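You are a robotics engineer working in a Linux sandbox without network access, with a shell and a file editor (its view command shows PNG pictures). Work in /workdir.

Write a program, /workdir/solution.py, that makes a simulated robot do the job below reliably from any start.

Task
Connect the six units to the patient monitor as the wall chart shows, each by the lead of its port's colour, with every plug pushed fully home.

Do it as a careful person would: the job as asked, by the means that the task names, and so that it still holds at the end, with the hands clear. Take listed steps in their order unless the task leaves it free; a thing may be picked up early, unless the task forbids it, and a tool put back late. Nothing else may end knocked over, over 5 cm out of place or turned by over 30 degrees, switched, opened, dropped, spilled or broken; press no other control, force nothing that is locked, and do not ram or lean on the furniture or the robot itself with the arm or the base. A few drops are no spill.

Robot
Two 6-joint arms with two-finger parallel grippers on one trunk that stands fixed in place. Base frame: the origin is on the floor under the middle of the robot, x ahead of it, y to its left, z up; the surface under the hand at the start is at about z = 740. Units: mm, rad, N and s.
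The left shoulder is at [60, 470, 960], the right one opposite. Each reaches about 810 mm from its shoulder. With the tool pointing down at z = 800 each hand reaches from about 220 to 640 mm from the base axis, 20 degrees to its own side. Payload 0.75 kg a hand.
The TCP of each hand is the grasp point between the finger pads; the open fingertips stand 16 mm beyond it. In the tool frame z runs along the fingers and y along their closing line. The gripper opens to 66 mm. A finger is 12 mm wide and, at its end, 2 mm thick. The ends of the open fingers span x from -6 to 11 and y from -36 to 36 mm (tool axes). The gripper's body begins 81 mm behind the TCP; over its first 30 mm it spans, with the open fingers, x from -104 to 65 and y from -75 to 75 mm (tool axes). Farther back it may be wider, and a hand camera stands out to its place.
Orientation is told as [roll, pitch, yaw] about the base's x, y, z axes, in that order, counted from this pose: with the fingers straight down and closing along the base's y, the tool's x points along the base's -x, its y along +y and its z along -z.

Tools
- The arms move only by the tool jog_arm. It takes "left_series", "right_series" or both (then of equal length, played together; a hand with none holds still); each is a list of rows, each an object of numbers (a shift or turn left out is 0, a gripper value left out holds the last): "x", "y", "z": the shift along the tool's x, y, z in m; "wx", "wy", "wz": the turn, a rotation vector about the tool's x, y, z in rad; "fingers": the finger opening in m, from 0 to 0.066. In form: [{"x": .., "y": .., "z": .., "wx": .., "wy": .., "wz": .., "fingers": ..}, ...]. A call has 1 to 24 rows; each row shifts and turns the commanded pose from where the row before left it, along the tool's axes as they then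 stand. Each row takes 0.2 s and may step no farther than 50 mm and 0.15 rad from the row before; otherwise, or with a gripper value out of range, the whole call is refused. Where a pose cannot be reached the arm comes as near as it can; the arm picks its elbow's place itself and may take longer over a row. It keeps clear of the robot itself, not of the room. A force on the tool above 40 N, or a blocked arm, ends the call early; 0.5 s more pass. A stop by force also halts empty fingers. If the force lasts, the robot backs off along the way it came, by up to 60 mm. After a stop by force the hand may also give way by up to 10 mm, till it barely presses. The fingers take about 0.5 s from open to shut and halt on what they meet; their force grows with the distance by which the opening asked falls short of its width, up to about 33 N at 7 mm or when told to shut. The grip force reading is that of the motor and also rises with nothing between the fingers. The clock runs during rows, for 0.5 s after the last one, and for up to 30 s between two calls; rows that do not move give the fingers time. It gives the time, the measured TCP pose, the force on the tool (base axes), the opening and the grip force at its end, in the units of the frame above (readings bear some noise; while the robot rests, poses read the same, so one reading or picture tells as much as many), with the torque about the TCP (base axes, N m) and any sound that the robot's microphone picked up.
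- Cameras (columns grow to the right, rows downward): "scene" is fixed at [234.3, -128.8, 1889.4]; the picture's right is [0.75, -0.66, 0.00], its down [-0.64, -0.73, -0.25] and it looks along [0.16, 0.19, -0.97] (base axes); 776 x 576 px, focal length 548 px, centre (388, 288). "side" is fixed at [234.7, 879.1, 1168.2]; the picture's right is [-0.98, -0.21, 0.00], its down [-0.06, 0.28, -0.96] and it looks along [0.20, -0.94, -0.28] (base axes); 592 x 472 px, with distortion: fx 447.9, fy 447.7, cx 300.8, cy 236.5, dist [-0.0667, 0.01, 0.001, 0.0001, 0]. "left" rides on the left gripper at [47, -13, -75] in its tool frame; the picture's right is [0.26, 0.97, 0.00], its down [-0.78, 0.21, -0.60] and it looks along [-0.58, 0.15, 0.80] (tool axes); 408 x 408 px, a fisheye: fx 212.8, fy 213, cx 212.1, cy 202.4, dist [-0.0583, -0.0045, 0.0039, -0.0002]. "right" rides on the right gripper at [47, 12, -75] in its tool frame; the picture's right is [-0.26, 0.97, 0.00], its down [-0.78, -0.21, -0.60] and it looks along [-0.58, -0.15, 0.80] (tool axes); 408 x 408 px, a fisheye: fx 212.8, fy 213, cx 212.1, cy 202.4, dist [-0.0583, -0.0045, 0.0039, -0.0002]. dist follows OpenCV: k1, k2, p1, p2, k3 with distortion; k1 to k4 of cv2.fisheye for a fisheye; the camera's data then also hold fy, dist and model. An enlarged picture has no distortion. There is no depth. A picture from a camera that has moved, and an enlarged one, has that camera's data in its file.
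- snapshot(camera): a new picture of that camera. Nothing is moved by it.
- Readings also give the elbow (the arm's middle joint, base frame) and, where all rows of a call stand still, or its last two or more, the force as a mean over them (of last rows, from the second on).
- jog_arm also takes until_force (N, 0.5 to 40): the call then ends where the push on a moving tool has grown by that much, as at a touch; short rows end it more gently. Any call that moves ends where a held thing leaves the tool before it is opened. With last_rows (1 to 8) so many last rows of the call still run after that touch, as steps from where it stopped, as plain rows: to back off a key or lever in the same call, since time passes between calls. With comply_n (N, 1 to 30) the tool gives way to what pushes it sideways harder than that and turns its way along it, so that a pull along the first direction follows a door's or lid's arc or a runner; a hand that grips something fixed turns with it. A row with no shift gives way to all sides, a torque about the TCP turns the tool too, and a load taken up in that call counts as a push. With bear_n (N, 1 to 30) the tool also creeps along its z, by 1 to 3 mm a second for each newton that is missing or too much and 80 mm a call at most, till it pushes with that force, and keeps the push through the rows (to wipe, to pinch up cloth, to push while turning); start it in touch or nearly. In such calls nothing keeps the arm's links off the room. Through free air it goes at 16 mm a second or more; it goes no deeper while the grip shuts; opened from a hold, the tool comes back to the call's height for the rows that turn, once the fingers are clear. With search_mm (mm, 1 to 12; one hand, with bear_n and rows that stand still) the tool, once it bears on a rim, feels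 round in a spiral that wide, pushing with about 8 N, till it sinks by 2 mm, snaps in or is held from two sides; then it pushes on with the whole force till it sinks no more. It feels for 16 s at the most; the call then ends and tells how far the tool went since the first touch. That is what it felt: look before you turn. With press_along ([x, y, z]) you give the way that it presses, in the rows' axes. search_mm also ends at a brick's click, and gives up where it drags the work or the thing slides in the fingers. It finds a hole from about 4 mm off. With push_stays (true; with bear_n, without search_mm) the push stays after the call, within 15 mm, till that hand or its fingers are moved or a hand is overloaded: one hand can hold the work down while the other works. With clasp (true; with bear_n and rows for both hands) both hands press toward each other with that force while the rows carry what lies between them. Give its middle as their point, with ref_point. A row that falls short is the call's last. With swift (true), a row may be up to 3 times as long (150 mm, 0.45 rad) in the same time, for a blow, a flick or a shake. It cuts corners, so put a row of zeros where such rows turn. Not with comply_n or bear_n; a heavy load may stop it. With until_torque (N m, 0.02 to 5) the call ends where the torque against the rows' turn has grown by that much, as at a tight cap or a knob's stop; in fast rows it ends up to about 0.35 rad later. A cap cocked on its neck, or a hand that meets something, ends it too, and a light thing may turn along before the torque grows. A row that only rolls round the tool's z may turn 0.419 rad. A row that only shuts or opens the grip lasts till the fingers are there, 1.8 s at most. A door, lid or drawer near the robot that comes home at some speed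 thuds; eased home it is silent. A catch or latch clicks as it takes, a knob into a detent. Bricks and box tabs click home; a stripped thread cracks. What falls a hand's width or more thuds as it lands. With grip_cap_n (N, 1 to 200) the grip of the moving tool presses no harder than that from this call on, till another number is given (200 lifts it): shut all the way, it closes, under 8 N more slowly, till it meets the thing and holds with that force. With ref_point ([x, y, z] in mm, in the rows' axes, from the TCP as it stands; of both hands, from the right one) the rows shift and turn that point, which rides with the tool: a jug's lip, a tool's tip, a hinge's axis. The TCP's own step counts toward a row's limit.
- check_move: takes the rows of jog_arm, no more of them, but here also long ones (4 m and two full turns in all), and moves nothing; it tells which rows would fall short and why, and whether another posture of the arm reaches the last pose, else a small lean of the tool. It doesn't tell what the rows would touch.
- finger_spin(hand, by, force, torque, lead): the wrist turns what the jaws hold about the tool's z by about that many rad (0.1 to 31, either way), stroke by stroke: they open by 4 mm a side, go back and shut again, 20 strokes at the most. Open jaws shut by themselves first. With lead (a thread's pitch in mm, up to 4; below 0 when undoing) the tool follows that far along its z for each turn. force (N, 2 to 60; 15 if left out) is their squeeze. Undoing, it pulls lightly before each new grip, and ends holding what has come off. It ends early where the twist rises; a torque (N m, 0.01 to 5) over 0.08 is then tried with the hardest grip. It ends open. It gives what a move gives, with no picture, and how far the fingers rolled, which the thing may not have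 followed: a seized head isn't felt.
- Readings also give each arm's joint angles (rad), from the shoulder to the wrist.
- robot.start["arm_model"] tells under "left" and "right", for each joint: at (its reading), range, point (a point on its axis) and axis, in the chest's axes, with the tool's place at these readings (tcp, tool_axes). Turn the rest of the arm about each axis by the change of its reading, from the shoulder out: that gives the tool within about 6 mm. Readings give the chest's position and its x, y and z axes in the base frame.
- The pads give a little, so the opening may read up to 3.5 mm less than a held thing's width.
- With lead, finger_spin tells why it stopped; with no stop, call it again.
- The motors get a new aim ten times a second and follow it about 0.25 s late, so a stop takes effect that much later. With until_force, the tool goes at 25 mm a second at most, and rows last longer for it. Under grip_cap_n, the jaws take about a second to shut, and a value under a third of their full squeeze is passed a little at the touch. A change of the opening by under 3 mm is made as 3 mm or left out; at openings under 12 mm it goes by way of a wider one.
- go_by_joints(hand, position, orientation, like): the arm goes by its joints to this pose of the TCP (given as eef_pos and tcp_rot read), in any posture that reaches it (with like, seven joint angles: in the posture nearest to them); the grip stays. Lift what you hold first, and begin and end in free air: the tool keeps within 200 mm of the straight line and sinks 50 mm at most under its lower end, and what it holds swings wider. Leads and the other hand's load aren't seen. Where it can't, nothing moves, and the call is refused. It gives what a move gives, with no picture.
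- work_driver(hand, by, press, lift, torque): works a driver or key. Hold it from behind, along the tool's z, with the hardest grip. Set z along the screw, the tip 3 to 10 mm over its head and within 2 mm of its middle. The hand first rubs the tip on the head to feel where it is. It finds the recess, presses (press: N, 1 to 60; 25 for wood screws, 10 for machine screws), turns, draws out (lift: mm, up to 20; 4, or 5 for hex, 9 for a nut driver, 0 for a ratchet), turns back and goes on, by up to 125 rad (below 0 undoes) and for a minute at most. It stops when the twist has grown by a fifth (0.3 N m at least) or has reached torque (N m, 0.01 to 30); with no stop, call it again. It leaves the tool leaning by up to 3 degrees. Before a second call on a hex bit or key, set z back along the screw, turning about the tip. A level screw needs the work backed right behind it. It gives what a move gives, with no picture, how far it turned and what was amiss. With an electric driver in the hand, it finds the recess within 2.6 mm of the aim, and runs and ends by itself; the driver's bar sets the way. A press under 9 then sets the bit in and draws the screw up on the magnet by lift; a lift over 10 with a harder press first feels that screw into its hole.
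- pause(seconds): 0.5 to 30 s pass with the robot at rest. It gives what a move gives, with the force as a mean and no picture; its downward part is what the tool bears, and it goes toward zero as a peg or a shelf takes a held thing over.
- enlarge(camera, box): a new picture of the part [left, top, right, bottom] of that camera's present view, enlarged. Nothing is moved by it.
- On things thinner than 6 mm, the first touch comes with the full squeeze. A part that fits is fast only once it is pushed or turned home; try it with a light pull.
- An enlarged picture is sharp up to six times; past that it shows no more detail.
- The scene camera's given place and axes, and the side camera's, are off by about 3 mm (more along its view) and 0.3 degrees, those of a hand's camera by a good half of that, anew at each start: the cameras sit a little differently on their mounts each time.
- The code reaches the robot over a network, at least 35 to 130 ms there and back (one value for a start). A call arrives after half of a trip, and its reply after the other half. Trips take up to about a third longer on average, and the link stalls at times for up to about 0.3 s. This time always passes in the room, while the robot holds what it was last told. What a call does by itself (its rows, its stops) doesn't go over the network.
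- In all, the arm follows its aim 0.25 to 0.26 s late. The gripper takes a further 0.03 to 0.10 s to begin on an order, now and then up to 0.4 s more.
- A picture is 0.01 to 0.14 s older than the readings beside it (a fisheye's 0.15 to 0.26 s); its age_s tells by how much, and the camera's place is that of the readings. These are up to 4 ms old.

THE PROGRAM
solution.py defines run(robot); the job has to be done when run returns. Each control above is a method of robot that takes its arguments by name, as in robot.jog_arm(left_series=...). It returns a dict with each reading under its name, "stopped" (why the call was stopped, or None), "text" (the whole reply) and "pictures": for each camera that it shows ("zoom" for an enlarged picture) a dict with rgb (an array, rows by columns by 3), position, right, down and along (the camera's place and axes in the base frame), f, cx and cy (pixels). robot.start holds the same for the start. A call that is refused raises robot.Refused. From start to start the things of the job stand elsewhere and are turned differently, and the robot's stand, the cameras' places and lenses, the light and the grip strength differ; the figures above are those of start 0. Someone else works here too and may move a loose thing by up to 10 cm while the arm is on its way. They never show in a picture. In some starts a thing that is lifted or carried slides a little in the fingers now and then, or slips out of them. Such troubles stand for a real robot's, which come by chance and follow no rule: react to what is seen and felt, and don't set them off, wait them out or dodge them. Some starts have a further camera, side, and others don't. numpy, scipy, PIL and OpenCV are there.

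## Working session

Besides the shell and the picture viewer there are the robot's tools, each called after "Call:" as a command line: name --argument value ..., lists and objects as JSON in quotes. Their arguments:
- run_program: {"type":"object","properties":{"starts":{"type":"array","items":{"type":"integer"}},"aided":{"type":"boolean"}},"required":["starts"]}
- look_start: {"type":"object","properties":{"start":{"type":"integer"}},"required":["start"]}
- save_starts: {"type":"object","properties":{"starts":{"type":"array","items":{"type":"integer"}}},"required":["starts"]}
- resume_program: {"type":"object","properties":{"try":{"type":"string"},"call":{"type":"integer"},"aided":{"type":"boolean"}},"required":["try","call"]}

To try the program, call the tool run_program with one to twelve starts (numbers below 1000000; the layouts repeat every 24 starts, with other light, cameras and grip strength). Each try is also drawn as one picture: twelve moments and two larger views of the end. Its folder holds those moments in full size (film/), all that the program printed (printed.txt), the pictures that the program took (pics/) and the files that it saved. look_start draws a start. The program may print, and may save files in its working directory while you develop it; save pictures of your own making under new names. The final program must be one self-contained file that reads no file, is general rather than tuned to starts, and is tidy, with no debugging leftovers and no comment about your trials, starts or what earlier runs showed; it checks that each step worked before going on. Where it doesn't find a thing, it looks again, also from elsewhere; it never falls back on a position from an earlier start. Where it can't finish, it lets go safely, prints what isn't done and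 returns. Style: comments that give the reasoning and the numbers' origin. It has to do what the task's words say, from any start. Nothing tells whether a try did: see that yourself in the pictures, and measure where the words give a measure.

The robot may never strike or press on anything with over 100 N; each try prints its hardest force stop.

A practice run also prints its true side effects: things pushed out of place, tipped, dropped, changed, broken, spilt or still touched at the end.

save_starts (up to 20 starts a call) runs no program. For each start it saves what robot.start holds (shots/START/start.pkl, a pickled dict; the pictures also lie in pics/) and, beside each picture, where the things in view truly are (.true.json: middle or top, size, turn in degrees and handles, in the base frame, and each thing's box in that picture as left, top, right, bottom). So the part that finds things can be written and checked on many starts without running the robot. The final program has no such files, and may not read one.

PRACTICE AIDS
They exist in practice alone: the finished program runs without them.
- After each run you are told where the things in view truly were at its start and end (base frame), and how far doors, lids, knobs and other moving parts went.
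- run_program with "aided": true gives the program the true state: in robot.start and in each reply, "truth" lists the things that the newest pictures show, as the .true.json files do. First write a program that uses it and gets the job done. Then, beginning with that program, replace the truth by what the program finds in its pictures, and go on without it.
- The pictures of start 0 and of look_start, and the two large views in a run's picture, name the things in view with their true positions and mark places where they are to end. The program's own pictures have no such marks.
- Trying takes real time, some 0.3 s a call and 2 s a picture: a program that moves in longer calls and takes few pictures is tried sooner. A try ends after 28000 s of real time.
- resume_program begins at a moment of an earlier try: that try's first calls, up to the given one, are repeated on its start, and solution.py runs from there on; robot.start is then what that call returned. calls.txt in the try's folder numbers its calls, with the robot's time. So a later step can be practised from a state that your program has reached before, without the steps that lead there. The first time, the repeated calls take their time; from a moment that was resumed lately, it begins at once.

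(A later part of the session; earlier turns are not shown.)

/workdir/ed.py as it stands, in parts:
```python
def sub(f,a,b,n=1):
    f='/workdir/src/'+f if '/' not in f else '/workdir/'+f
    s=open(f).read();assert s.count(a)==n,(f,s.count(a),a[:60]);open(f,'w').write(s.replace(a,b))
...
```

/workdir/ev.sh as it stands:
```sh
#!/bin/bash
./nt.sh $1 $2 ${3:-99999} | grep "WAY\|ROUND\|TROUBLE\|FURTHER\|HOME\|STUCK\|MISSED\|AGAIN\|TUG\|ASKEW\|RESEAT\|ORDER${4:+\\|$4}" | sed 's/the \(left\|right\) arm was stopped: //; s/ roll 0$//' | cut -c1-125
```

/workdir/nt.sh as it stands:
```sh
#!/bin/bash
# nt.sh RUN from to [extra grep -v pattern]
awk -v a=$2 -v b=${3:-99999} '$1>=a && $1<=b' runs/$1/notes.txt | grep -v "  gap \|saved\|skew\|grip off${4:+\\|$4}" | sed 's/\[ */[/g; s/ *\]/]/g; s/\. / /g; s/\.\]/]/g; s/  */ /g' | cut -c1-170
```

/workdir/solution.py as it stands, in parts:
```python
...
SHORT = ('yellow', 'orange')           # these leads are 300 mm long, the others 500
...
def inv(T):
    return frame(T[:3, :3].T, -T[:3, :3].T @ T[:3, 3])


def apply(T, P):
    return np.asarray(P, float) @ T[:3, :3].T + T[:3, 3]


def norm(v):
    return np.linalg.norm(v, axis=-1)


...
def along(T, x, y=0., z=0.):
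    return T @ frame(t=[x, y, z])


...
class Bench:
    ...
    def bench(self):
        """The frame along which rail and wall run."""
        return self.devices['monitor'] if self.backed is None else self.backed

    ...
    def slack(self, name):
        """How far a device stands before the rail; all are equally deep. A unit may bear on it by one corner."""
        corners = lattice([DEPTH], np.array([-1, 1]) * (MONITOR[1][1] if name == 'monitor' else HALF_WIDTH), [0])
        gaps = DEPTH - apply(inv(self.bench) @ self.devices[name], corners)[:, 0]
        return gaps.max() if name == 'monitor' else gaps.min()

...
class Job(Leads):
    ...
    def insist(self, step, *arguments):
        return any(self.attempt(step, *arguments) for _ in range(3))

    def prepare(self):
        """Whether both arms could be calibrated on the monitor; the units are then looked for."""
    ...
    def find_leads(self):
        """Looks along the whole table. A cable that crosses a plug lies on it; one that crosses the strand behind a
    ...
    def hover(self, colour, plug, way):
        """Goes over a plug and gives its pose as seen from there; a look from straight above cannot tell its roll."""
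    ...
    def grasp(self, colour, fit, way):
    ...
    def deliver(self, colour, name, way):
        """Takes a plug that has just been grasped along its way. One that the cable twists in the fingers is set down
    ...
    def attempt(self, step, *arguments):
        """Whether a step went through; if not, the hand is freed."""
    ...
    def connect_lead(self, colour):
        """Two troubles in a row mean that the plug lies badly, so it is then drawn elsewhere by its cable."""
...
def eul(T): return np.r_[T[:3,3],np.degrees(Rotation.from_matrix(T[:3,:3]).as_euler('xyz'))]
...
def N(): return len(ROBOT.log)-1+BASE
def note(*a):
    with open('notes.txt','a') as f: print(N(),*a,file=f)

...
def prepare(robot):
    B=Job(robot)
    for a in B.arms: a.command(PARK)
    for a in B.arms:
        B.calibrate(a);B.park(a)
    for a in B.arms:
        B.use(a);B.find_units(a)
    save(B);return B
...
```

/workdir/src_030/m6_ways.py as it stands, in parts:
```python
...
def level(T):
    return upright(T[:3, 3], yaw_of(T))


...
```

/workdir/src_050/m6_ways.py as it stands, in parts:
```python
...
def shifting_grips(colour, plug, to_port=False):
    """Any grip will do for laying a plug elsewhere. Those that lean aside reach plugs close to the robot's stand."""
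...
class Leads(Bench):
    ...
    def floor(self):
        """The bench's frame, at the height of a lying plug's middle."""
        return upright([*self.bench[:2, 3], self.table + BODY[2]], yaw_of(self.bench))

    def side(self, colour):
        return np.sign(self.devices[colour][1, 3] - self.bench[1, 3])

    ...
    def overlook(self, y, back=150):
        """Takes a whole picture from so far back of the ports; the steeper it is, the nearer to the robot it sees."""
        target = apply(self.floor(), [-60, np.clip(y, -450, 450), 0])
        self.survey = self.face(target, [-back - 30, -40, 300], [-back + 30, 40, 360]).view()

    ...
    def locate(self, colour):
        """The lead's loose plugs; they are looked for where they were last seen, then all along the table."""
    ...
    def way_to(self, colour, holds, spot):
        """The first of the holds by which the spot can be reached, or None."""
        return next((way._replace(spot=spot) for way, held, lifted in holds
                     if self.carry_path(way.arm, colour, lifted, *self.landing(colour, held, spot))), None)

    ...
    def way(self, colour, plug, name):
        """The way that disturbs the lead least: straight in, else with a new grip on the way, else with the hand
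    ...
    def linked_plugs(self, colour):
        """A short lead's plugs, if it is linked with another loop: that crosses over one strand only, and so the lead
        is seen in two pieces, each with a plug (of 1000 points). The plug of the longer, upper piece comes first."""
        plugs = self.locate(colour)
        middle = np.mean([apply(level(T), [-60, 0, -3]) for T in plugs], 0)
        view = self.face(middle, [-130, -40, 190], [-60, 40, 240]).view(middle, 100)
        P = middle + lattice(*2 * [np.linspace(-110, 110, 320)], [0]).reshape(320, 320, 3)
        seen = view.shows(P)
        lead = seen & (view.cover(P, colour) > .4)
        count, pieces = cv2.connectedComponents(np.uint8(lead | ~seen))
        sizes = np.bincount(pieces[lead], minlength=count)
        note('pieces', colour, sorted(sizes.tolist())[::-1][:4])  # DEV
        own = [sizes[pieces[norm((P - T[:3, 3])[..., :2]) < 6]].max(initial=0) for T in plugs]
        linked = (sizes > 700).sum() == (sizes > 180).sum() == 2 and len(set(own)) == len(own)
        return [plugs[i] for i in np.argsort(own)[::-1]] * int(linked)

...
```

```bash
cd /workdir && export OMP_NUM_THREADS=1 && ./ev.sh 046_start161 0 | head -20; python3 mo.py 1.3 1 "047_start209:[(190,227),(277,284),(314,326)]"
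```

```text
80 ROUND green off [395 -608 745 -2 0 -125] right [20 0 0 6] [276 -596 -85]
114 ROUND orange aloft [419 -62 743 -4 -1 -104] right [20 1 0 6] [350 -327 -91]
241 ORDER ('orange', 'yellow', 'blue', 'red', 'green', 'black')
250 WAY orange monitor [445 -195 745 -1 1 0] right [45 0 0 1] 
282 HOME orange monitor [31.2 -0 -0.6]
290 WAY orange orange [351 -336 748 4 4 -83] right [45 0 0 1] 
322 HOME orange orange [31.5 -2.1 -1.5]
333 WAY yellow yellow [273 -164 742 -4 -1 112] right [45 0 0 1] 
362 STUCK yellow yellow [20.3 1.5 -1.7] roll 30
382 AGAIN yel/yel stuck
402 AGAIN yel/yel home
419 ROUND yellow monitor [452 147 746 2 -2 93] left [20 0 0 6] [423 149 73] pivot
451 MISSED yellow monitor [2.6 -0.4 1.1]
478 HOME yellow monitor [30.6 1 -0.5]
500 ROUND blue blue [348 -187 745 1 -0 145] right [20 0 0 6] [344 85 105] 
529 ROUND blue blue [346 73 745 2 1 114] left [0 0 0 6] [405 368 74] pivot
563 HOME blue blue [12.3 0.4 -1.1]
578 TROUBLE the blue plug lies out of reach
591 TROUBLE the blue plug lies out of reach
608 TUG blue [276 27 746 90 -1 164] [329 7 745 0 0 150] left [20 1 0 2] [432 38 745 0 0 150]
```

View /workdir/v/a.png

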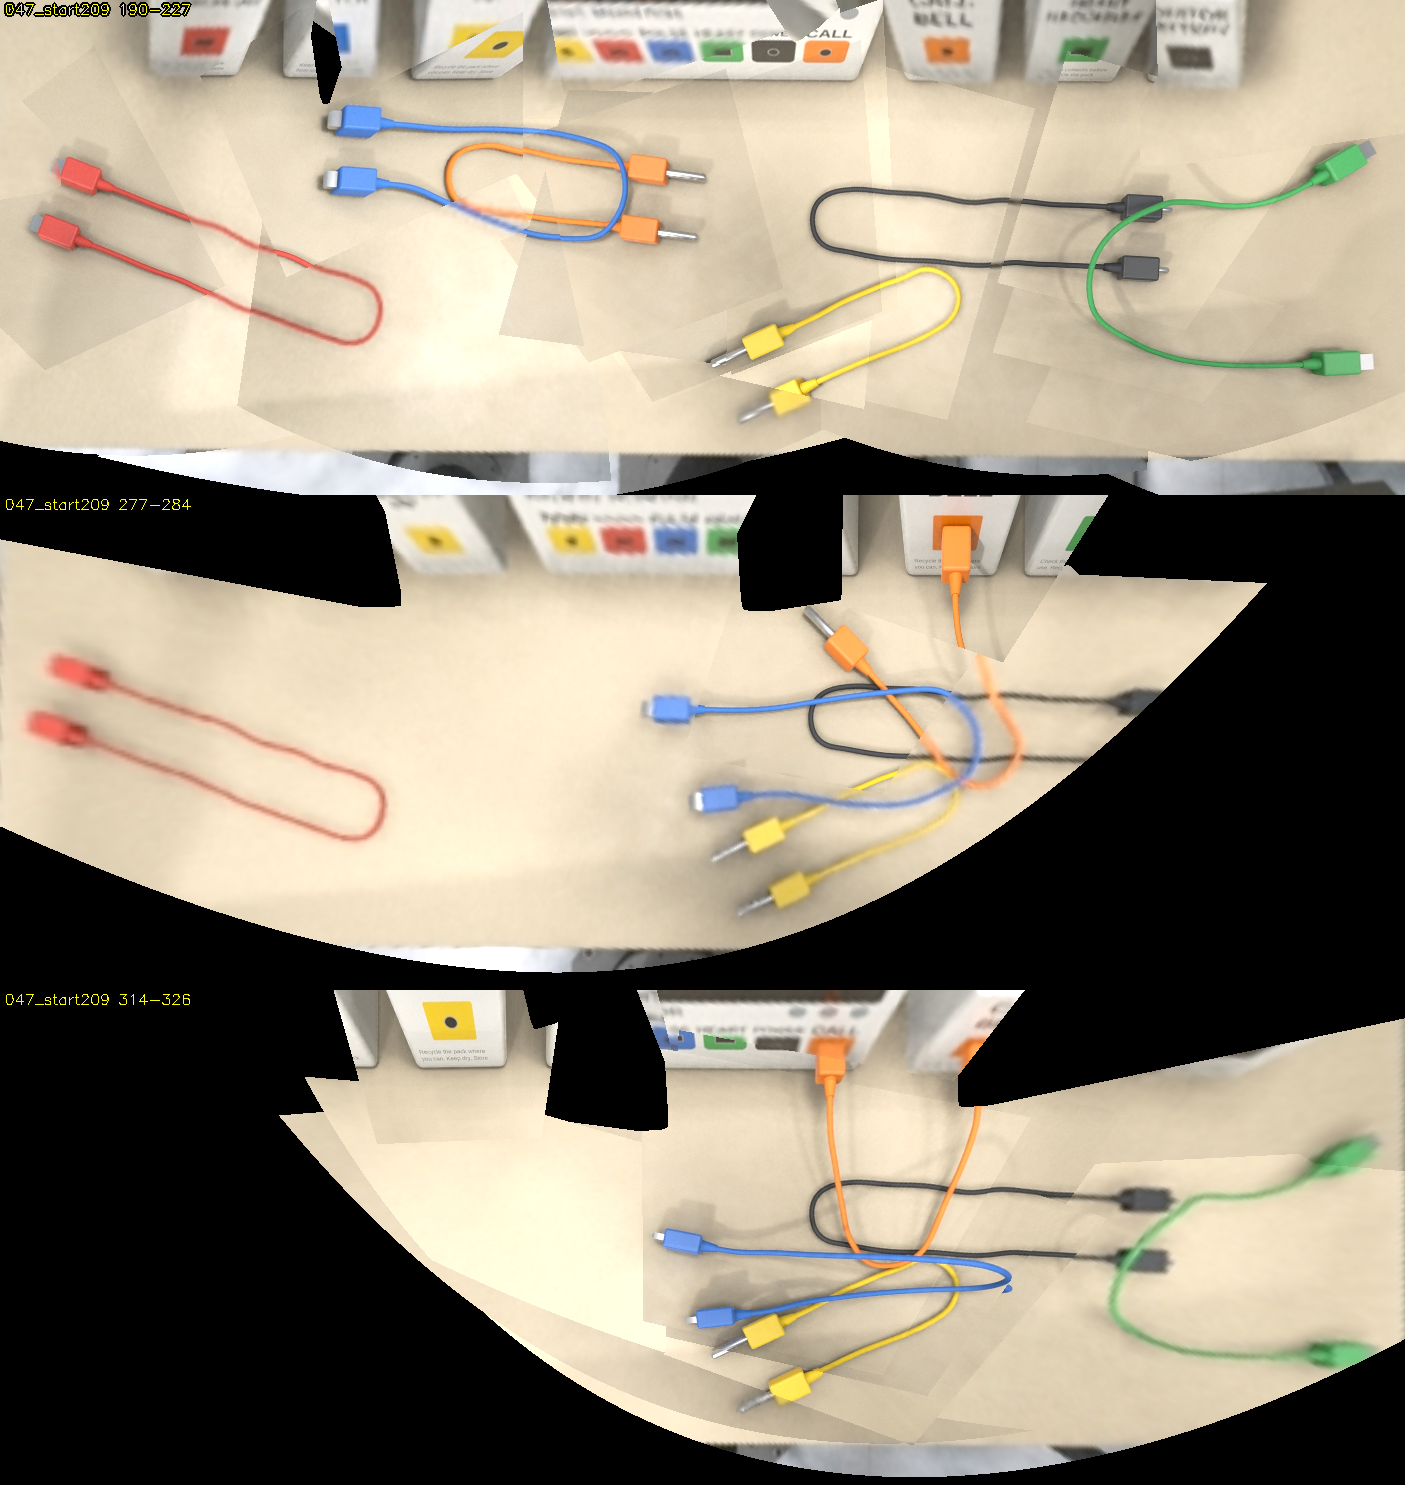

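```bash
cd /workdir && export OMP_NUM_THREADS=1 && ./ev.sh 047_start201 0 | head -24; ./ev.sh 043_start129 0 | head -40; python3 mo.py 1.3 1 "049_start201:" "049_start201:[(115,123)]" "049_start153:[(115,123)]"
```

```text
88 ROUND orange aloft [420 -16 747 -3 0 -64] right [0 0 12 6] [466 -260 -78]
217 ORDER ('orange', 'yellow', 'blue', 'red', 'black', 'green')
223 WAY orange monitor [426 -33 752 91 3 81] right [45 0 -90 1] 
256 HOME orange monitor [31.9 0.6 0.2]
264 WAY orange orange [475 -247 744 99 0 -82] right [35 0 -90 1] 
296 STUCK orange orange [27 2 -1.1]
316 AGAIN ora/ora home
330 WAY yellow monitor [324 19 747 -2 -1 105] right [45 0 0 1] 
368 HOME yellow monitor [31.1 0.6 0.1]
378 ROUND yellow yellow [279 8 748 -3 -1 105] left [0 0 12 6] [300 74 65] pivot
418 HOME yellow yellow [31.8 0.2 -1.3]
426 ROUND blue monitor [375 242 746 93 1 97] left [-25 1 -90 6] [456 -17 17] 
455 ROUND blue monitor [440 17 747 92 1 24] right [-25 1 -90 6] [398 -82 -16] 
495 ROUND blue monitor [399 -81 745 90 7 -29] left [-25 1 -90 6] [376 37 31] 
525 ROUND blue monitor [384 31 746 93 9 25] right [20 0 -90 6] [354 -128 -55] 
534 ASKEW [388 5 748 0 0 5]
551 ROUND blue monitor [388 10 745 93 7 12] left [-25 1 -90 6] [357 -148 -48] 
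581 ROUND blue monitor [356 -157 744 89 -1 -62] right [20 0 -90 6] [451 -16 -2] 
611 ROUND blue monitor [442 -13 751 90 4 -8] left [30 0 -102 6] [347 -154 -48] 
639 ROUND blue monitor [343 -154 751 89 -6 -66] right [20 0 -90 6] [438 -13 -6] 
670 ROUND blue monitor [434 -11 743 88 -4 -8] right [0 1 -90 6] [339 -152 -48] 
675 TROUBLE the right arm cannot follow a line
690 ROUND red monitor [257 217 748 0 0 106] left [0 0 12 6] [287 223 86] pivot
725 HOME red monitor [10.1 -0 -0.2]
158 ORDER ('orange', 'yellow', 'blue', 'red', 'black', 'green')
166 ROUND orange orange [420 -16 747 -1 -1 -65] right [0 0 0 6] [396 -51 -65] pivot
212 HOME orange orange [35.9 1 -1.1]
220 ROUND orange monitor [437 -23 747 -1 5 53] right [30 0 -12 6] [472 -46 33] pivot
261 HOME orange monitor [33.8 -0.1 -0.2]
274 WAY yellow monitor [322 -4 739 1 -1 106] right [45 0 0 1] 
308 HOME yellow monitor [31.6 1 0.4]
318 WAY yellow yellow [279 2 742 1 5 101] left [25 0 0 1] 
323 TROUBLE the left arm cannot follow a line
344 ROUND yellow yellow [280 4 747 1 -1 100] left [20 0 0 6] [331 75 80] pivot
380 HOME yellow yellow [31 1.7 -1.1]
404 ROUND blue blue [447 -10 743 -3 -2 68] left [0 0 -12 6] [309 391 108] pivot
438 HOME blue blue [10.7 0.3 -0.9]
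446 TROUBLE the blue plug lies out of reach
460 TROUBLE the blue plug lies out of reach
477 TUG blue [389 -4 750 89 9 -88] [389 39 748 0 0 -80] left [20 0 0 2] [334 110 748 0 0 -80]
503 ROUND blue monitor [338 64 748 -1 0 -96] right [0 0 12 6] [378 11 -16] pivot
506 WAY blue monitor [337 62 752 17 10 -94] left [45 0 -17 1] 
530 MISSED blue monitor [0.4 -1.6 -0.6]
535 ASKEW [473 -17 748 0 0 -11]
553 ROUND blue monitor [466 -18 749 -90 -1 -40] left [-25 1 90 6] [401 0 -40] 
557 ROUND blue monitor [465 -17 749 90 2 -40] left [30 0 -78 6] [365 25 -40] 
584 ROUND blue monitor [364 18 758 91 -21 -45] left [20 0 -90 6] [329 42 -45] 
586 ROUND blue monitor [365 16 749 90 -3 -45] left [20 0 -90 6] [330 39 -45] 
611 ROUND blue monitor [349 36 745 -1 11 -64] right [0 0 12 6] [419 -12 -24] pivot
627 RESEAT
651 HOME blue monitor [10.9 1.2 -0.1]
664 WAY red monitor [303 221 748 1 2 83] left [45 0 0 1] 
690 HOME red monitor [10.3 -0.2 -0.5]
732 TROUBLE no loose red plug was found
747 ROUND red red [211 204 747 1 0 104] left [30 0 20 6] [279 186 84] pivot
748 TROUBLE out of reach
763 TUG red [211 204 747 1 0 104] [270 146 748 0 0 140] left [0 1 0 2] [384 189 748 0 0 140]
792 WAY red red [329 261 747 -1 -1 71] left [45 0 0 1] 
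815 HOME red red [10.5 0.8 -0.6]
825 ROUND black monitor [475 -317 749 -3 -2 -96] right [20 0 0 6] [475 -317 -76] pivot
859 HOME black monitor [11.5 0.1 0.1]
867 WAY black black [423 -232 749 -3 -0 -51] right [35 0 0 1] 
890 HOME black black [11.9 0.6 -0.7]
898 WAY green monitor [417 -439 749 -1 0 -82] right [45 0 0 1] 
```

View /workdir/v/a.png

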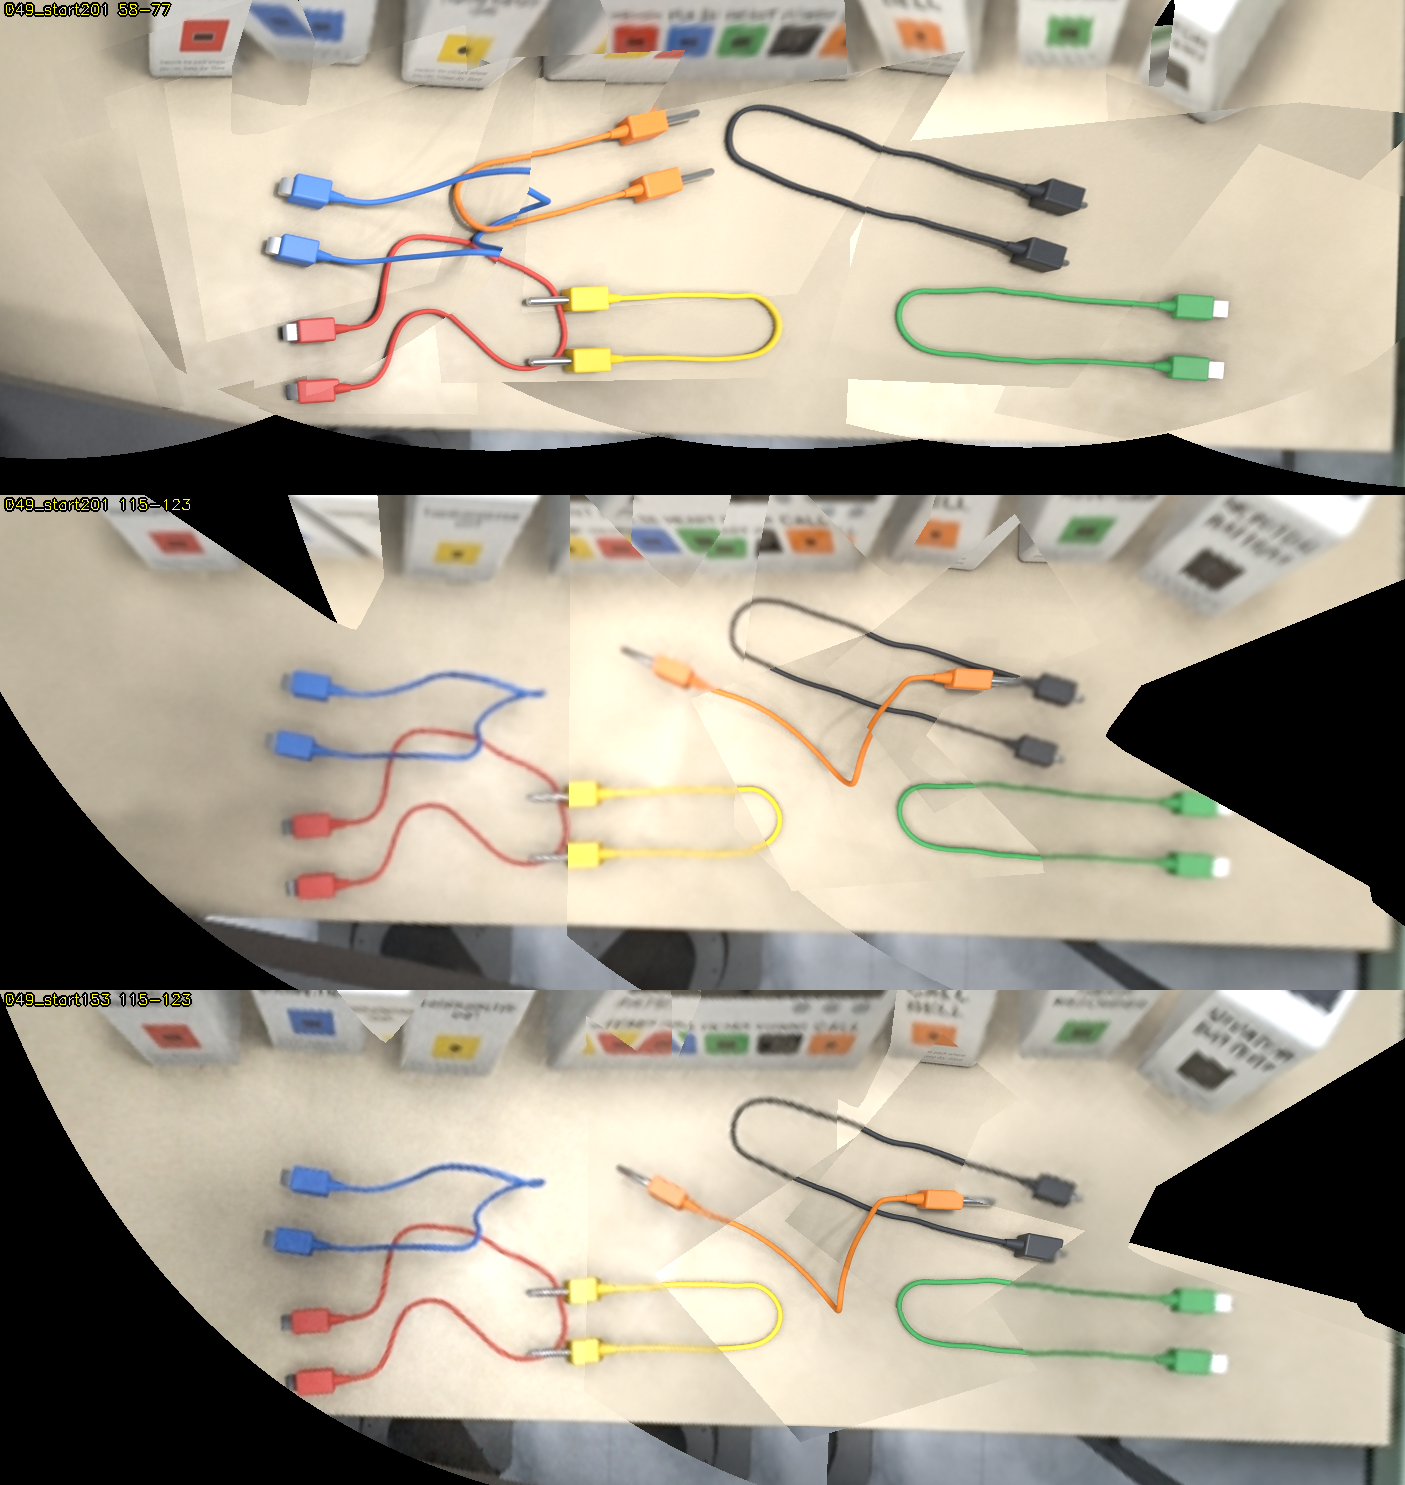

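```bash
cd /workdir && grep -H ORDER runs/04[0-7]*/notes.txt | sed 's/runs\///; s/\/notes.txt:[0-9]* ORDER//' | grep -v "('orange', 'yellow'\|('yellow', 'orange'\|looked" | cut -c1-100; cat exp/common.py exp/log.py; sed -n 1,312p src/m5_scene.py
```

```text
047_start198 ('blue', 'orange', 'yellow', 'black', 'green', 'red')
047_start222 ('orange', 'blue', 'yellow', 'black', 'green', 'red')
def prepare(robot):
    B=Job(robot)
    for a in B.arms: a.command(PARK)
    for a in B.arms:
        B.calibrate(a);B.park(a)
    for a in B.arms:
        B.use(a);B.find_units(a)
    save(B);return B
def say(A,P,col,tag):
    note(tag,eul(inv(P)@along(A.pose@A.held,14+TIP[col])).round(1),'F',(P[:3,:3].T@A.force).round(0),A.opening,*extra(A.reply))
def raw(A,rows,**k):
    A.read(ROBOT.jog_arm(**{A.hand+'_series':rows},**k));A.aim=A.readings.copy()
def watch(P,start=0,cam='side'):
    c=pickle.load(open('/workdir/shots/%d/start.pkl'%start,'rb'))['pictures'][cam]
    X=apply(inv(camera_pose(c)),apply(P,[-10,0,0]));u,v=X[:2]/X[2]*c['f']+[c['cx'],c['cy']]
    ROBOT.enlarge(camera=cam,box=[int(u-49),int(v-39),int(u+49),int(v+39)])
def upto(B,col,name):
    plugs=sorted(B.locate(col),key=lambda T:T[0,3])
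    for plug in plugs[::-1 if name=='monitor' else 1]:
        way=B.way_in(col,plug,name)
        if way: break
    A=way[0];B.pick(col,plug,*way);B.inspect(A,col);B.carry(A,col,*B.approach(A,A.held,col,name));B.inspect(A,col);B.sight_port(A,col,name);save(B);return A
def again(robot):
    """the saved state that belongs to the moment this run resumes at"""
    import glob
    best=None
    for f in sorted(glob.glob('/workdir/runs/*/state_*.key')):
        k=pickle.load(open(f,'rb'))
        d=abs(k[0]-robot.start['time'])+np.abs(np.array(k[1])-robot.start['left_eef_pos']-np.array(robot.start['right_eef_pos'])).sum()
        if best is None or d<=best[0]: best=d,f
    f=best[1];print('restored',f[14:],'%.1f'%best[0]);return restore(f.split('/')[-2],int(f.split('_')[-1][:-4]))
import pickle,time,traceback,os,io
np.set_printoptions(precision=2,suppress=True,linewidth=200)
class Log:
    def __init__(s,robot): s.robot=robot;s.log=[('start',{},robot.start)];s.start=robot.start;s.Refused=robot.Refused;s.t=0
    def __getattr__(s,n):
        if n.startswith('__'): raise AttributeError(n)
        def f(**k):
            t=time.time();r=getattr(s.robot,n)(**k);s.t+=time.time()-t;s.log.append((n,k,r));return r
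        return f
    def save(s):
        for _,_,r in s.log:
            for p in r.get('pictures',{}).values(): p['rgb']=None
        pickle.dump(s.log,open('log.pkl','wb'))
ROBOT=None
def run(robot):
    global ROBOT
    ROBOT=robot=Log(robot);t=time.time()
    try: main(robot)
    finally:
        robot.save();print('calls',len(robot.log)-1,'real %.0f s, in calls %.0f s'%(time.time()-t,robot.t))
def eul(T): return np.r_[T[:3,3],np.degrees(Rotation.from_matrix(T[:3,:3]).as_euler('xyz'))]
def fromeul(e): return frame(Rotation.from_euler('xyz',np.radians(e[3:])).as_matrix(),e[:3])
BASE=0
def N(): return len(ROBOT.log)-1+BASE
def note(*a):
    with open('notes.txt','a') as f: print(N(),*a,file=f)

def save(B):
    for a in B.arms: a.robot=None
    class P(pickle.Pickler):
        def persistent_id(s,o): return 'BASE' if isinstance(o,np.ndarray) and o.dtype==np.float32 and o.size>100000 and o is not getattr(getattr(B,'survey',0),'rgb',0) else o.__name__ if isinstance(o,type) and globals().get(o.__name__) is o and o.__module__==Arm.__module__ else None
    P(open('state_%d.pkl'%N(),'wb')).dump(B);note('saved')
    r=[r for _,_,r in ROBOT.log if 'left_eef_pos' in r][-1];pickle.dump((r['time'],np.add(r['left_eef_pos'],r['right_eef_pos'])),open('state_%d.key'%N(),'wb'))
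    for a in B.arms: a.robot=ROBOT
def restore(run,n):
    global BASE
    class U(pickle.Unpickler):
        def persistent_load(s,p): return globals().get(p,Trouble)
    B=U(open('/workdir/runs/%s/state_%d.pkl'%(run,n),'rb')).load();BASE=n
    for a in B.arms: a.robot=ROBOT
    return B
def extra(r): return [l for l in r['text'].split('\n') if l and not l.startswith(('left_','right_','time','chest','left joints allow','right joints allow','stops so far'))]
class Abort(Exception): pass
LIMIT=[18]
def trouble_seen(B,t):
    note('TROUBLE',t);print(N(),t);LIMIT[0]-=1
    if LIMIT[0]<=0:
        B.busy.view();raise Abort
from m4_room import *

# ---------------------------------------------------------------- the bench
STAND = box(np.eye(4), [-400, -610, 0], [182, 610, 834], 8)  # the slab that carries the arms
OPEN = 66.
UNIT_PLACES = np.r_[-130:140:3.], np.r_[-620:-140:3., 140:620:3.]  # where units are looked for, beside the monitor
MONITOR = [0, -121, -40], [112, 121, 172]  # its corners, from the middle of its ports
DEPTH, HALF_WIDTH = 110., 34.  # of a unit
TOP = {'red': 116, 'blue': 92, 'yellow': 116, 'orange': 88, 'green': 66, 'black': 66}  # over the port, with cuff or button
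PARK = np.array([0., -.45, 1.75, 0., 1.5, 0.])               # drawn back, clear of the bench and of the other arm


def label(name):
    return name if name == 'monitor' else name + ' unit'


def sight_pose(arm, eye, target, towards, roll):
    """The tool pose that puts the camera at eye and the target in the direction towards (tool axes)."""
    line = unit(target - eye)
    level = unit(np.cross([0, 0, 1], line))
    R = turn(roll * line) @ Rotation.align_vectors([line, level], [unit(towards), [0, 1, 0]], [1e4, 1])[0].as_matrix()
    return frame(R, eye - R @ arm.mount[:3, 3])


def cables_before(view, device):
    """The colours that cross the upper part of a unit's face. Black cannot be told from its lettering."""
    P = apply(device, lattice([0], np.r_[-40:41], np.r_[18:61]).reshape(81, -1, 3))
    return {colour for colour in HUE if view.area(P, colour) > 15}


def is_port(view, colour, plate):
    """The side of a plug can pass for a plate; a true one has a plug before it, or shows all its edges and its hole."""
    if view.cover(apply(plate, lattice((-24, -19, -14), (-5, 0, 5), [0])), colour, .75).mean() > .4:
        return True
    filled = view.cover(apply(plate, lattice([0], (-1, 0, 1), (-1, 0, 1))), colour).mean() > .7 and colour != 'black'
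    return not filled and Fit(view, plate, spread(1, 1, .5, .003, .003, .02), device_model(colour)).share > .85


class Bench:
    """What is known of the monitor and the units, and moves that keep clear of them."""

    def __init__(self, robot):
        self.arms = [Arm(robot, hand) for hand in SHOULDER]
        self.calibration = Calibration(self.arms)
        self.devices = self.calibration.devices
        self.rng = np.random.default_rng(1)
        self.colours = []    # of the units, once they have been looked for
        self.busy = None     # the arm that is out over the bench
        self.home = set()    # (colour, device) of the plugs that are in
        self.draped = set()  # the leads whose loops lie on a unit
        self.backed = None   # the monitor's pose once it stands against the rail

    @property
    def table(self):
        return self.calibration.table

    @property
    def bench(self):
        """The frame along which rail and wall run."""
        return self.devices['monitor'] if self.backed is None else self.backed

    def port(self, colour, name):
        return along(self.devices[name], 0, ROW[colour] if name == 'monitor' else 0)

    def seats(self, colour=None):
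        """Poses of the plugs that are in."""
        return [along(self.port(*key), -BODY[0]) for key in sorted(self.home) if colour in (None, key[0])]

    def obstacles(self, margin):
        boxes = [STAND, box(np.eye(4), [-100, -900, 0], [1200, 900, self.table - 4], margin)]
        if 'monitor' not in self.devices:
            return boxes + [box(np.eye(4), [440, -900, 0], [1200, 900, 960], margin)]
        boxes += [box(self.devices['monitor'], *MONITOR, margin), box(self.bench, [130, -900, -40], [400, 900, 900], 0)]
        boxes += [box(T, *corners, min(margin, 12)) for T in self.seats()
                  for corners in ((-BODY, BODY), ([-BODY[0] - RELIEF, -4, -4], [0, 4, 4]))]
        if self.colours:
            return boxes + [box(self.devices[c], [0, -35, -40], [112, 35, TOP[c]], margin) for c in self.colours]
        return boxes + [box(self.bench, [-50, -700, -40], [200, 700, 112], margin)]

    def hidden(self, view, P):
        """Whether a device stands between the camera and the points."""
        covered = np.zeros(P.shape[:-1], bool)
        for name, T in self.devices.items():
            centre, half = ([57, 0, 65], [55, 120, 105]) if name == 'monitor' else ([57, 0, 10], [55, 34, 50])
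            covered |= crosses_box(apply(inv(T), view.eye), apply(inv(T), P), centre, half) < 1
        return covered

    def behind_seats(self, view, P):
        covered = np.zeros(P.shape[:-1], bool)
        for T in self.seats():
            covered |= crosses_box(apply(inv(T), view.eye), apply(inv(T), P), [0, 0, 0], BODY + 2) < 1
        return covered

    def free(self, arm, margin, ends=(), opening=None, held=None, leeway=0.):
        """A test of postures. The margin shrinks towards the ends of a move, which may lie close to things; a move
        that begins in touch with something may go no deeper."""
        boxes, opening, tcps = self.obstacles(margin), opening or arm.opening, [links(arm.hand, q)[3] for q in ends]
        if ends:
            leeway = max(leeway, 1 - clearance(arm, ends[0], boxes, opening, held, 0)[0])

        def test(qs):
            share = np.min([np.ones(len(qs))] + [norm(links(arm.hand, qs)[3] - tcp) / 150 for tcp in tcps], 0)
            return arm.within(qs, .03) & (clearance(arm, qs, boxes, opening, held, share) > -leeway)
        return test

    def travel(self, arm, q, margin=25, opening=None):
        self.use(arm)
        for margin in (margin, margin / 3):
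            route = plan(arm.q, q, self.free(arm, margin, [arm.q, q], min(arm.opening, opening or OPEN)), self.rng)
            if route:
                return arm.swing(route, rest=3, fingers=opening)
        raise Trouble(f'no free way for the {arm.hand} arm')

    def use(self, arm):
        """One arm at a time is out over the bench."""
        if self.busy not in (None, arm):
            self.travel(self.busy, PARK)
        self.busy = arm

    def arms_for(self, point):
        """The arm on the point's side first; near the middle, the one that is out already."""
        return sorted(self.arms, key=lambda arm: -arm.side * point[1] - 200 * (arm is self.busy))

    def viewpoints(self, arm, target, low, high, count, margin, roll=.3):
        """Postures from which the camera, somewhere in the box low to high, sees the target past the fingers."""
        options = []
        for _ in range(count):
            towards = np.array([5, 0, 16]) - arm.mount[:3, 3] + self.rng.uniform([0, -12, 0], [18, 12, 0])
            T = sight_pose(arm, self.rng.uniform(low, high), target, towards, self.rng.uniform(-roll, roll))
            options += [q for q in arm.postures(T) if abs(q[4]) > .25]
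        options = np.reshape(options, (-1, 6))
        return options[self.free(arm, margin, opening=OPEN)(options)] if len(options) else options

    def calibrate(self, arm, wanted=7):
        """Sights the monitor from the postures that tell most about the arm's errors."""
        count = 0
        for aside in np.resize([0, 110, -110, 200, -200], 2 * wanted):
            if count < 2:
                target = apply(self.devices['monitor'], [0, 0, 50]) if self.devices else np.array([520., aside, 820])
                options = self.viewpoints(arm, target, [170, -120, 960], [260, 120, 1060], 20, 70)
                q = min(options, key=lambda q: norm(q - arm.q) - 3 * np.sign(q[4]))
            else:
                monitor = self.devices['monitor']
                target = apply(monitor, [0, 0, 55])
                options = self.viewpoints(arm, target, target + [-330, -230, 30], target + [-170, 230, 220], 80, 50, 1.)
                precision = np.linalg.inv(spread(.7, .7, .7, .003, .003, .003))
                q = max(options, key=lambda q: np.linalg.slogdet(
                    np.eye(6) + precision @ self.calibration.doubt('monitor', arm, q))[1] - .1 * norm(q - arm.q))
            self.travel(arm, q, 45)
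            view = arm.view(target, 170 if count == 0 else 135)
            guess = find_row(view, self.table + PORT_HEIGHT)
            if guess is None:
                note('no row')  # DEV
                continue
            view.balance(apply(guess, lattice([0], np.r_[-100:101:4], np.r_[18:42:4])), 1 / (count + 1))
            fit = Fit(view, guess, spread(8, 4, 4, .07, .07, .07), device_model('monitor'))
            note(arm.hand, q, fit.hits, '%.2f' % fit.share, eul(fit.pose))  # DEV
            if fit.share > .7 and fit.hits > 200:
                self.calibration.add('monitor', fit)
                note('     ', np.degrees(arm.offsets), eul(self.devices['monitor']), self.table)  # DEV
                count += 1
                if count == wanted:
                    return
        if count < 4:
            raise Trouble('the monitor was not found')

    def face(self, target, low, high):
        """Turns a camera on a target, by the nearest free posture that has it in a box relative to the target. What
        lies close before a shoulder can only be seen more steeply."""
        for nearer, count, arm in itertools.product((1, .7, .4), (30, 200), self.arms_for(target)):
            options = self.viewpoints(arm, target, *target + np.multiply([low, high], [nearer, 1, 1]), count, 30)
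            if len(options):
                self.travel(arm, min(options, key=lambda q: norm(q - arm.q) - 3 * np.sign(q[4])), opening=OPEN)
                return arm
        raise Trouble('the cameras find no place to look from')

    def find_units(self, side):
        """Looks along one side of the monitor, further views following only while a unit is missing. A shadow can pass
        for the black plate, so that has to show in a second, nearer view too."""
        def fit_plate(view, colour, guess):
            fit = Fit(view, guess, spread(3, 3, 1, .004, .004, .2), device_model(colour))
            note(colour, fit.hits, '%.2f' % fit.share, eul(inv(monitor) @ fit.pose))  # DEV
            return fit if fit.share > .7 and fit.hits > 55 else None

        monitor = self.devices['monitor']
        for y, x in ((240, -250), (370, -250), (170, -170), (300, -170), (450, -220), (540, -250), (280, -300)):
            if sum((T[1, 3] - monitor[1, 3]) * side > 100 for T in self.devices.values()) == 3:
                return
            target = apply(monitor, [-15, side * y, 0])
            view = self.face(target, [x - 30, -60, 150], [x + 30, 60, 200]).view(target, 125)
            for colour in sorted(set(COLOURS) - set(self.devices), reverse=True):
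                guess = find_plate(view, monitor, colour, *UNIT_PLACES, self.port(colour, 'monitor'))
                if guess is None or any(abs((T - guess)[:3, 3] @ monitor[:3, 1]) < 50 for T in self.devices.values()):
                    continue
                fit = fit_plate(view, colour, guess)
                if fit and colour == 'black':
                    target = apply(monitor, np.minimum(apply(inv(monitor), guess[:3, 3]), [0, np.inf, 0]))
                    arm = self.face(target, [-200, -40, 110], [-150, 40, 200])
                    fit = fit_plate(arm.view(guess[:3, 3], 70), colour, fit.pose)
                if fit:
                    self.calibration.add(colour, fit)
                    self.draped |= cables_before(view, fit.pose)

    def guesses(self, view, colour, name, reach):
        """Rough poses of a device within reach of where it was. A lead can swing a unit round, and its plug then shows
        best which way it faces."""
        def near_other(view, P):
            return norm((P - other[:3, 3])[..., :2]) < 40

        port, guesses = self.port(colour, name), []
        other = self.devices.get(colour, np.eye(4)) if name == 'monitor' else self.port(colour, 'monitor')
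        for yaw in (0, .6, -.6, 1.1, -1.1) if reach > 60 and name != 'monitor' else [0]:
            found = find_plate(view, port @ upright([0, 0, 0], yaw), colour, np.r_[-reach:reach:3.], np.r_[-reach:reach:1.5], other)
            guesses += [] if found is None else [found @ inv(port) @ self.devices[name]]
        if name == 'monitor':
            row = find_row(view, self.table + PORT_HEIGHT)
            turned = [nudge(T, np.r_[yaw * ROW[colour], 0, 0, 0, 0, yaw]) for T in guesses for yaw in (.2, -.2, .4, -.4)]
            return [self.devices[name]] + guesses + [row] * (row is not None) + turned * (reach > 60)
        if (colour, name) in self.home:
            for hint in find_shapes(view, PLUG_SHAPE, colour, port[:3, 3], reach + 40, near_other)[:2]:
                plug = fit_loose(view, colour, hint, near_other).pose
                if abs((plug - port)[2, 3]) < 10:
                    guesses.append(along(upright(view.on_level(view.project(plug[:3, 3]), port[2, 3]), yaw_of(plug)), BODY[0]))
        return guesses

    def sight(self, view, colour, name, reach, hidden):
        """Whether the view shows a device within reach of where it was; if so, the device is placed anew."""
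        before, yaws = self.devices[name], (.01, .06, .2) if name == 'monitor' else (.08, .3)
        for guess, yaw in itertools.product(self.guesses(view, colour, name, reach), yaws):
            self.devices[name] = guess  # with the plugs that hide part of it
            fit = Fit(view, guess, spread(4, 2.5, 1, .003, .003, yaw), device_model(name), hidden)
            note('port', name, fit.hits, '%.2f' % fit.share, eul(inv(before) @ fit.pose))  # DEV
            if fit.hits > 40 and fit.share > .62 and ((name, name) not in self.home or is_port(view, colour, fit.pose)):
                self.devices[name] = level(fit.pose)
                return True
        self.devices[name] = before
        return False

    def find_device(self, colour, name, aside=0):
        """Looks for a device where it was, then more widely and from elsewhere."""
        target = self.port(colour, name)[:3, 3]
        for reach, back, side in ((45, 150, aside), (120, 230, 0), (150, 220, 120), (150, 220, -120)):
            view = self.face(target, [-back - 40, side - 35, 150], [-back, side + 35, 200]).view(target, reach + 20)
            if self.sight(view, colour, name, reach, self.behind_seats):
                return view
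        raise Trouble(f'the {colour} port of the {label(name)} was not found')

    def skew(self, name):
        return wrap(yaw_of(self.devices[name]) - yaw_of(self.bench))

    def slack(self, name):
        """How far a device stands before the rail; all are equally deep. A unit may bear on it by one corner."""
        corners = lattice([DEPTH], np.array([-1, 1]) * (MONITOR[1][1] if name == 'monitor' else HALF_WIDTH), [0])
        gaps = DEPTH - apply(inv(self.bench) @ self.devices[name], corners)[:, 0]
        return gaps.max() if name == 'monitor' else gaps.min()

    def fingertips_before(self, line, opening):
        """Brings a hand's fingertips before a device's face, ready to push along a line."""
        options = []
        for (rank, arm), tilt in itertools.product(enumerate(self.arms_for(line[:3, 3])), np.radians([45, 55, 35])):
            nose = frame((turn([0, -tilt, 0]) @ DOWN).T, [0, 0, 15.5])  # between the fingertips' front corners
            for q in arm.postures(along(line, -30) @ inv(nose)):
                path = arm.follow(q, [along(line, -8) @ inv(nose)])
                if path and self.free(arm, 3, opening=opening)(np.array(path)).all():
                    cost = norm(q - arm.q) + 25 * max(0, .4 - abs(q[4])) + 8 * abs(tilt - np.pi / 4) + 4 * rank
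                    options.append((cost + 20 * (not arm.follow(q, [along(line, 45) @ inv(nose)])), arm, nose, q))
        if not options:
            raise Trouble('a device that stands off the rail cannot be reached')
        _, arm, nose, q = min(options, key=lambda option: option[0])
        self.travel(arm, q, opening=opening)
        push = Push(arm, nose, line)
        push.line_up((16, 9, 2))
        return push

    def back_up_monitor(self):
        """Slides the monitor against the rail: pushed at an outer port it turns away at 14 N, and a plug takes up to
        25. Its ends are pushed by turns; each push brings the other end forward by a third as much."""
        ahead = np.median([yaw_of(T) for T in self.devices.values()])
        side = 1 if yaw_of(self.devices['monitor']) > ahead else -1
        for count in range(7):
            line = along(self.devices['monitor'], 0, 72 * side, 20)  # above the plugs
            push, force = self.fingertips_before(line, 18), 11
            while force < 21 and norm(push.arm.force) < 30 and push.tip[0] < 35:
                made = push.step(2, force)
                force += 3 if made < 1.5 else -1.5 * (made > 5)  # at speed it would strike the rail
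            made = max(0, push.tip[0])
            note('backed monitor', push.tip.round(1))  # DEV
            push.withdraw(40)
            if made > 2:  # it turns about a point some 135 mm from the push
                self.devices['monitor'] = along(line @ upright([made, 0, 0], -side * made / 135), 0, -72 * side, -20)
                self.find_device('blue', 'monitor')
            if count and made < 6:
                return
            side = -side

    def back_up(self, colour):
        """Slides a unit straight back until the rail holds it: it gives way to 2 N."""
        height = 13 * ((colour, colour) in self.home)  # just above its plug
        push = self.fingertips_before(raised(self.devices[colour], height), 30)
        while push.tip[0] < 130 and (push.step(8, 3) > 3 or push.step(2.5, 7) > 1.2):
            pass
        self.devices[colour] = along(push.line, max(0, push.tip[0] - 1), 0, -height)
        note('backed', colour, push.tip, 'slack %.0f' % self.slack(colour))  # DEV
        push.withdraw(40)

    def settle(self, colour, name):
        """Finds a device anew, and backs it up if a lead has drawn it off the rail."""
        self.find_device(colour, name)
        if name == 'monitor' and self.slack(name) > 15:
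            self.back_up_monitor()
        elif name != 'monitor' and self.slack(name) > (25 if (colour, name) in self.home else 8):
            self.back_up(name)
```

```bash
cd /workdir && cat > e_.py <<'EOF'
from ed import *
sub('m6_ways.py',"""        count, pieces = cv2.connectedComponents(np.uint8(lead | ~seen))
""","""        tips = np.any([norm((P - along(level(T), 35)[:3, 3])[..., :2]) < 50 for T in plugs], 0)
        count, pieces = cv2.connectedComponents(np.uint8(lead | ~seen & ~tips))  # the cable may go on behind a finger
""")
EOF
python3 e_.py
cat > exp/e19.py <<'EOF'
def outwards(B,c,which,gains,dx=(-50,10)):
    P=sorted(B.locate(c),key=lambda T:T[:3,3]@B.bench[:3,0]);plug=P[which]
    B.overlook(apply(inv(B.floor()),plug[:3,3])[1]+150*B.side(c))
    holds,spots=B.holds(plug,shifting_grips(c,plug),B.arms),B.spots(c,plug,c)
    for gain,(spot,rest) in itertools.product(gains,spots):
        x,y,_=(spot-plug)[:3,3]@B.bench[:3,:3]
        if y*B.side(c)>gain and dx[0]<x<dx[1] and rest is not None and (way:=B.way_to(c,holds,spot)):
            note('ROUND',c,'off',eul(plug).round(),way.arm.hand,np.round(way.grip),eul(way.spot)[[0,1,5]].round())
            B.task=c,'monitor';B.grasp(c,B.hover(c,plug,way),way);B.deliver(*B.task,way);return
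    note('ROUND none')
def looks(B,tag):
    a=N()
    for y in (330,60)[::int(B.busy.side)]: B.overlook(y)
    note('ORDER looked',tag,(a,N()))
def main(robot):
    s=int(os.getcwd().split('start')[-1]);v=s//24
    B=Job(robot);B.prepare();B.find_leads()
    if s%24==17:
        for c in SHORT: B.linked_plugs(c)
        for c in ('yellow','blue','red'):
            if B.slack(c)>8: B.attempt(B.back_up,c)
        if v==0: B.attempt(outwards,B,'blue',0,(200,170,140))
        if v==1: B.attempt(outwards,B,'blue',1,(200,170,140))
        if v==2: B.attempt(outwards,B,'blue',0,(140,110));B.attempt(outwards,B,'blue',1,(140,110))
        if v==3: B.attempt(outwards,B,'blue',0,(200,170,140),(-130,-80))
        if v==4: B.strayed['blue']=True;B.attempt(B.connect,'blue')
        if v==5: B.attempt(outwards,B,'blue',1,(170,140,110));B.attempt(outwards,B,'blue',0,(140,110))
        looks(B,'off')
        B.attempt(B.back_up_monitor);B.backed=B.devices['monitor']
        B.connect_lead('orange');looks(B,'orange')
        B.connect_lead('yellow');looks(B,'yellow')
        B.connect_lead('blue');looks(B,'blue')
    else:
        B.insist(B.unlink);B.attempt(B.back_up_monitor);B.backed=B.devices['monitor']
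        if v in (2,3): B.strayed['blue']=True;B.attempt(B.connect,'blue');looks(B,'half')
        for c in (('orange','blue','yellow') if v in (0,1,5) else ('orange','yellow','blue')):
            B.connect_lead(c);looks(B,c)
    print('home',len(B.home),B.proud)
EOF
python3 build.py common e19
```

```text
2641 lines
```

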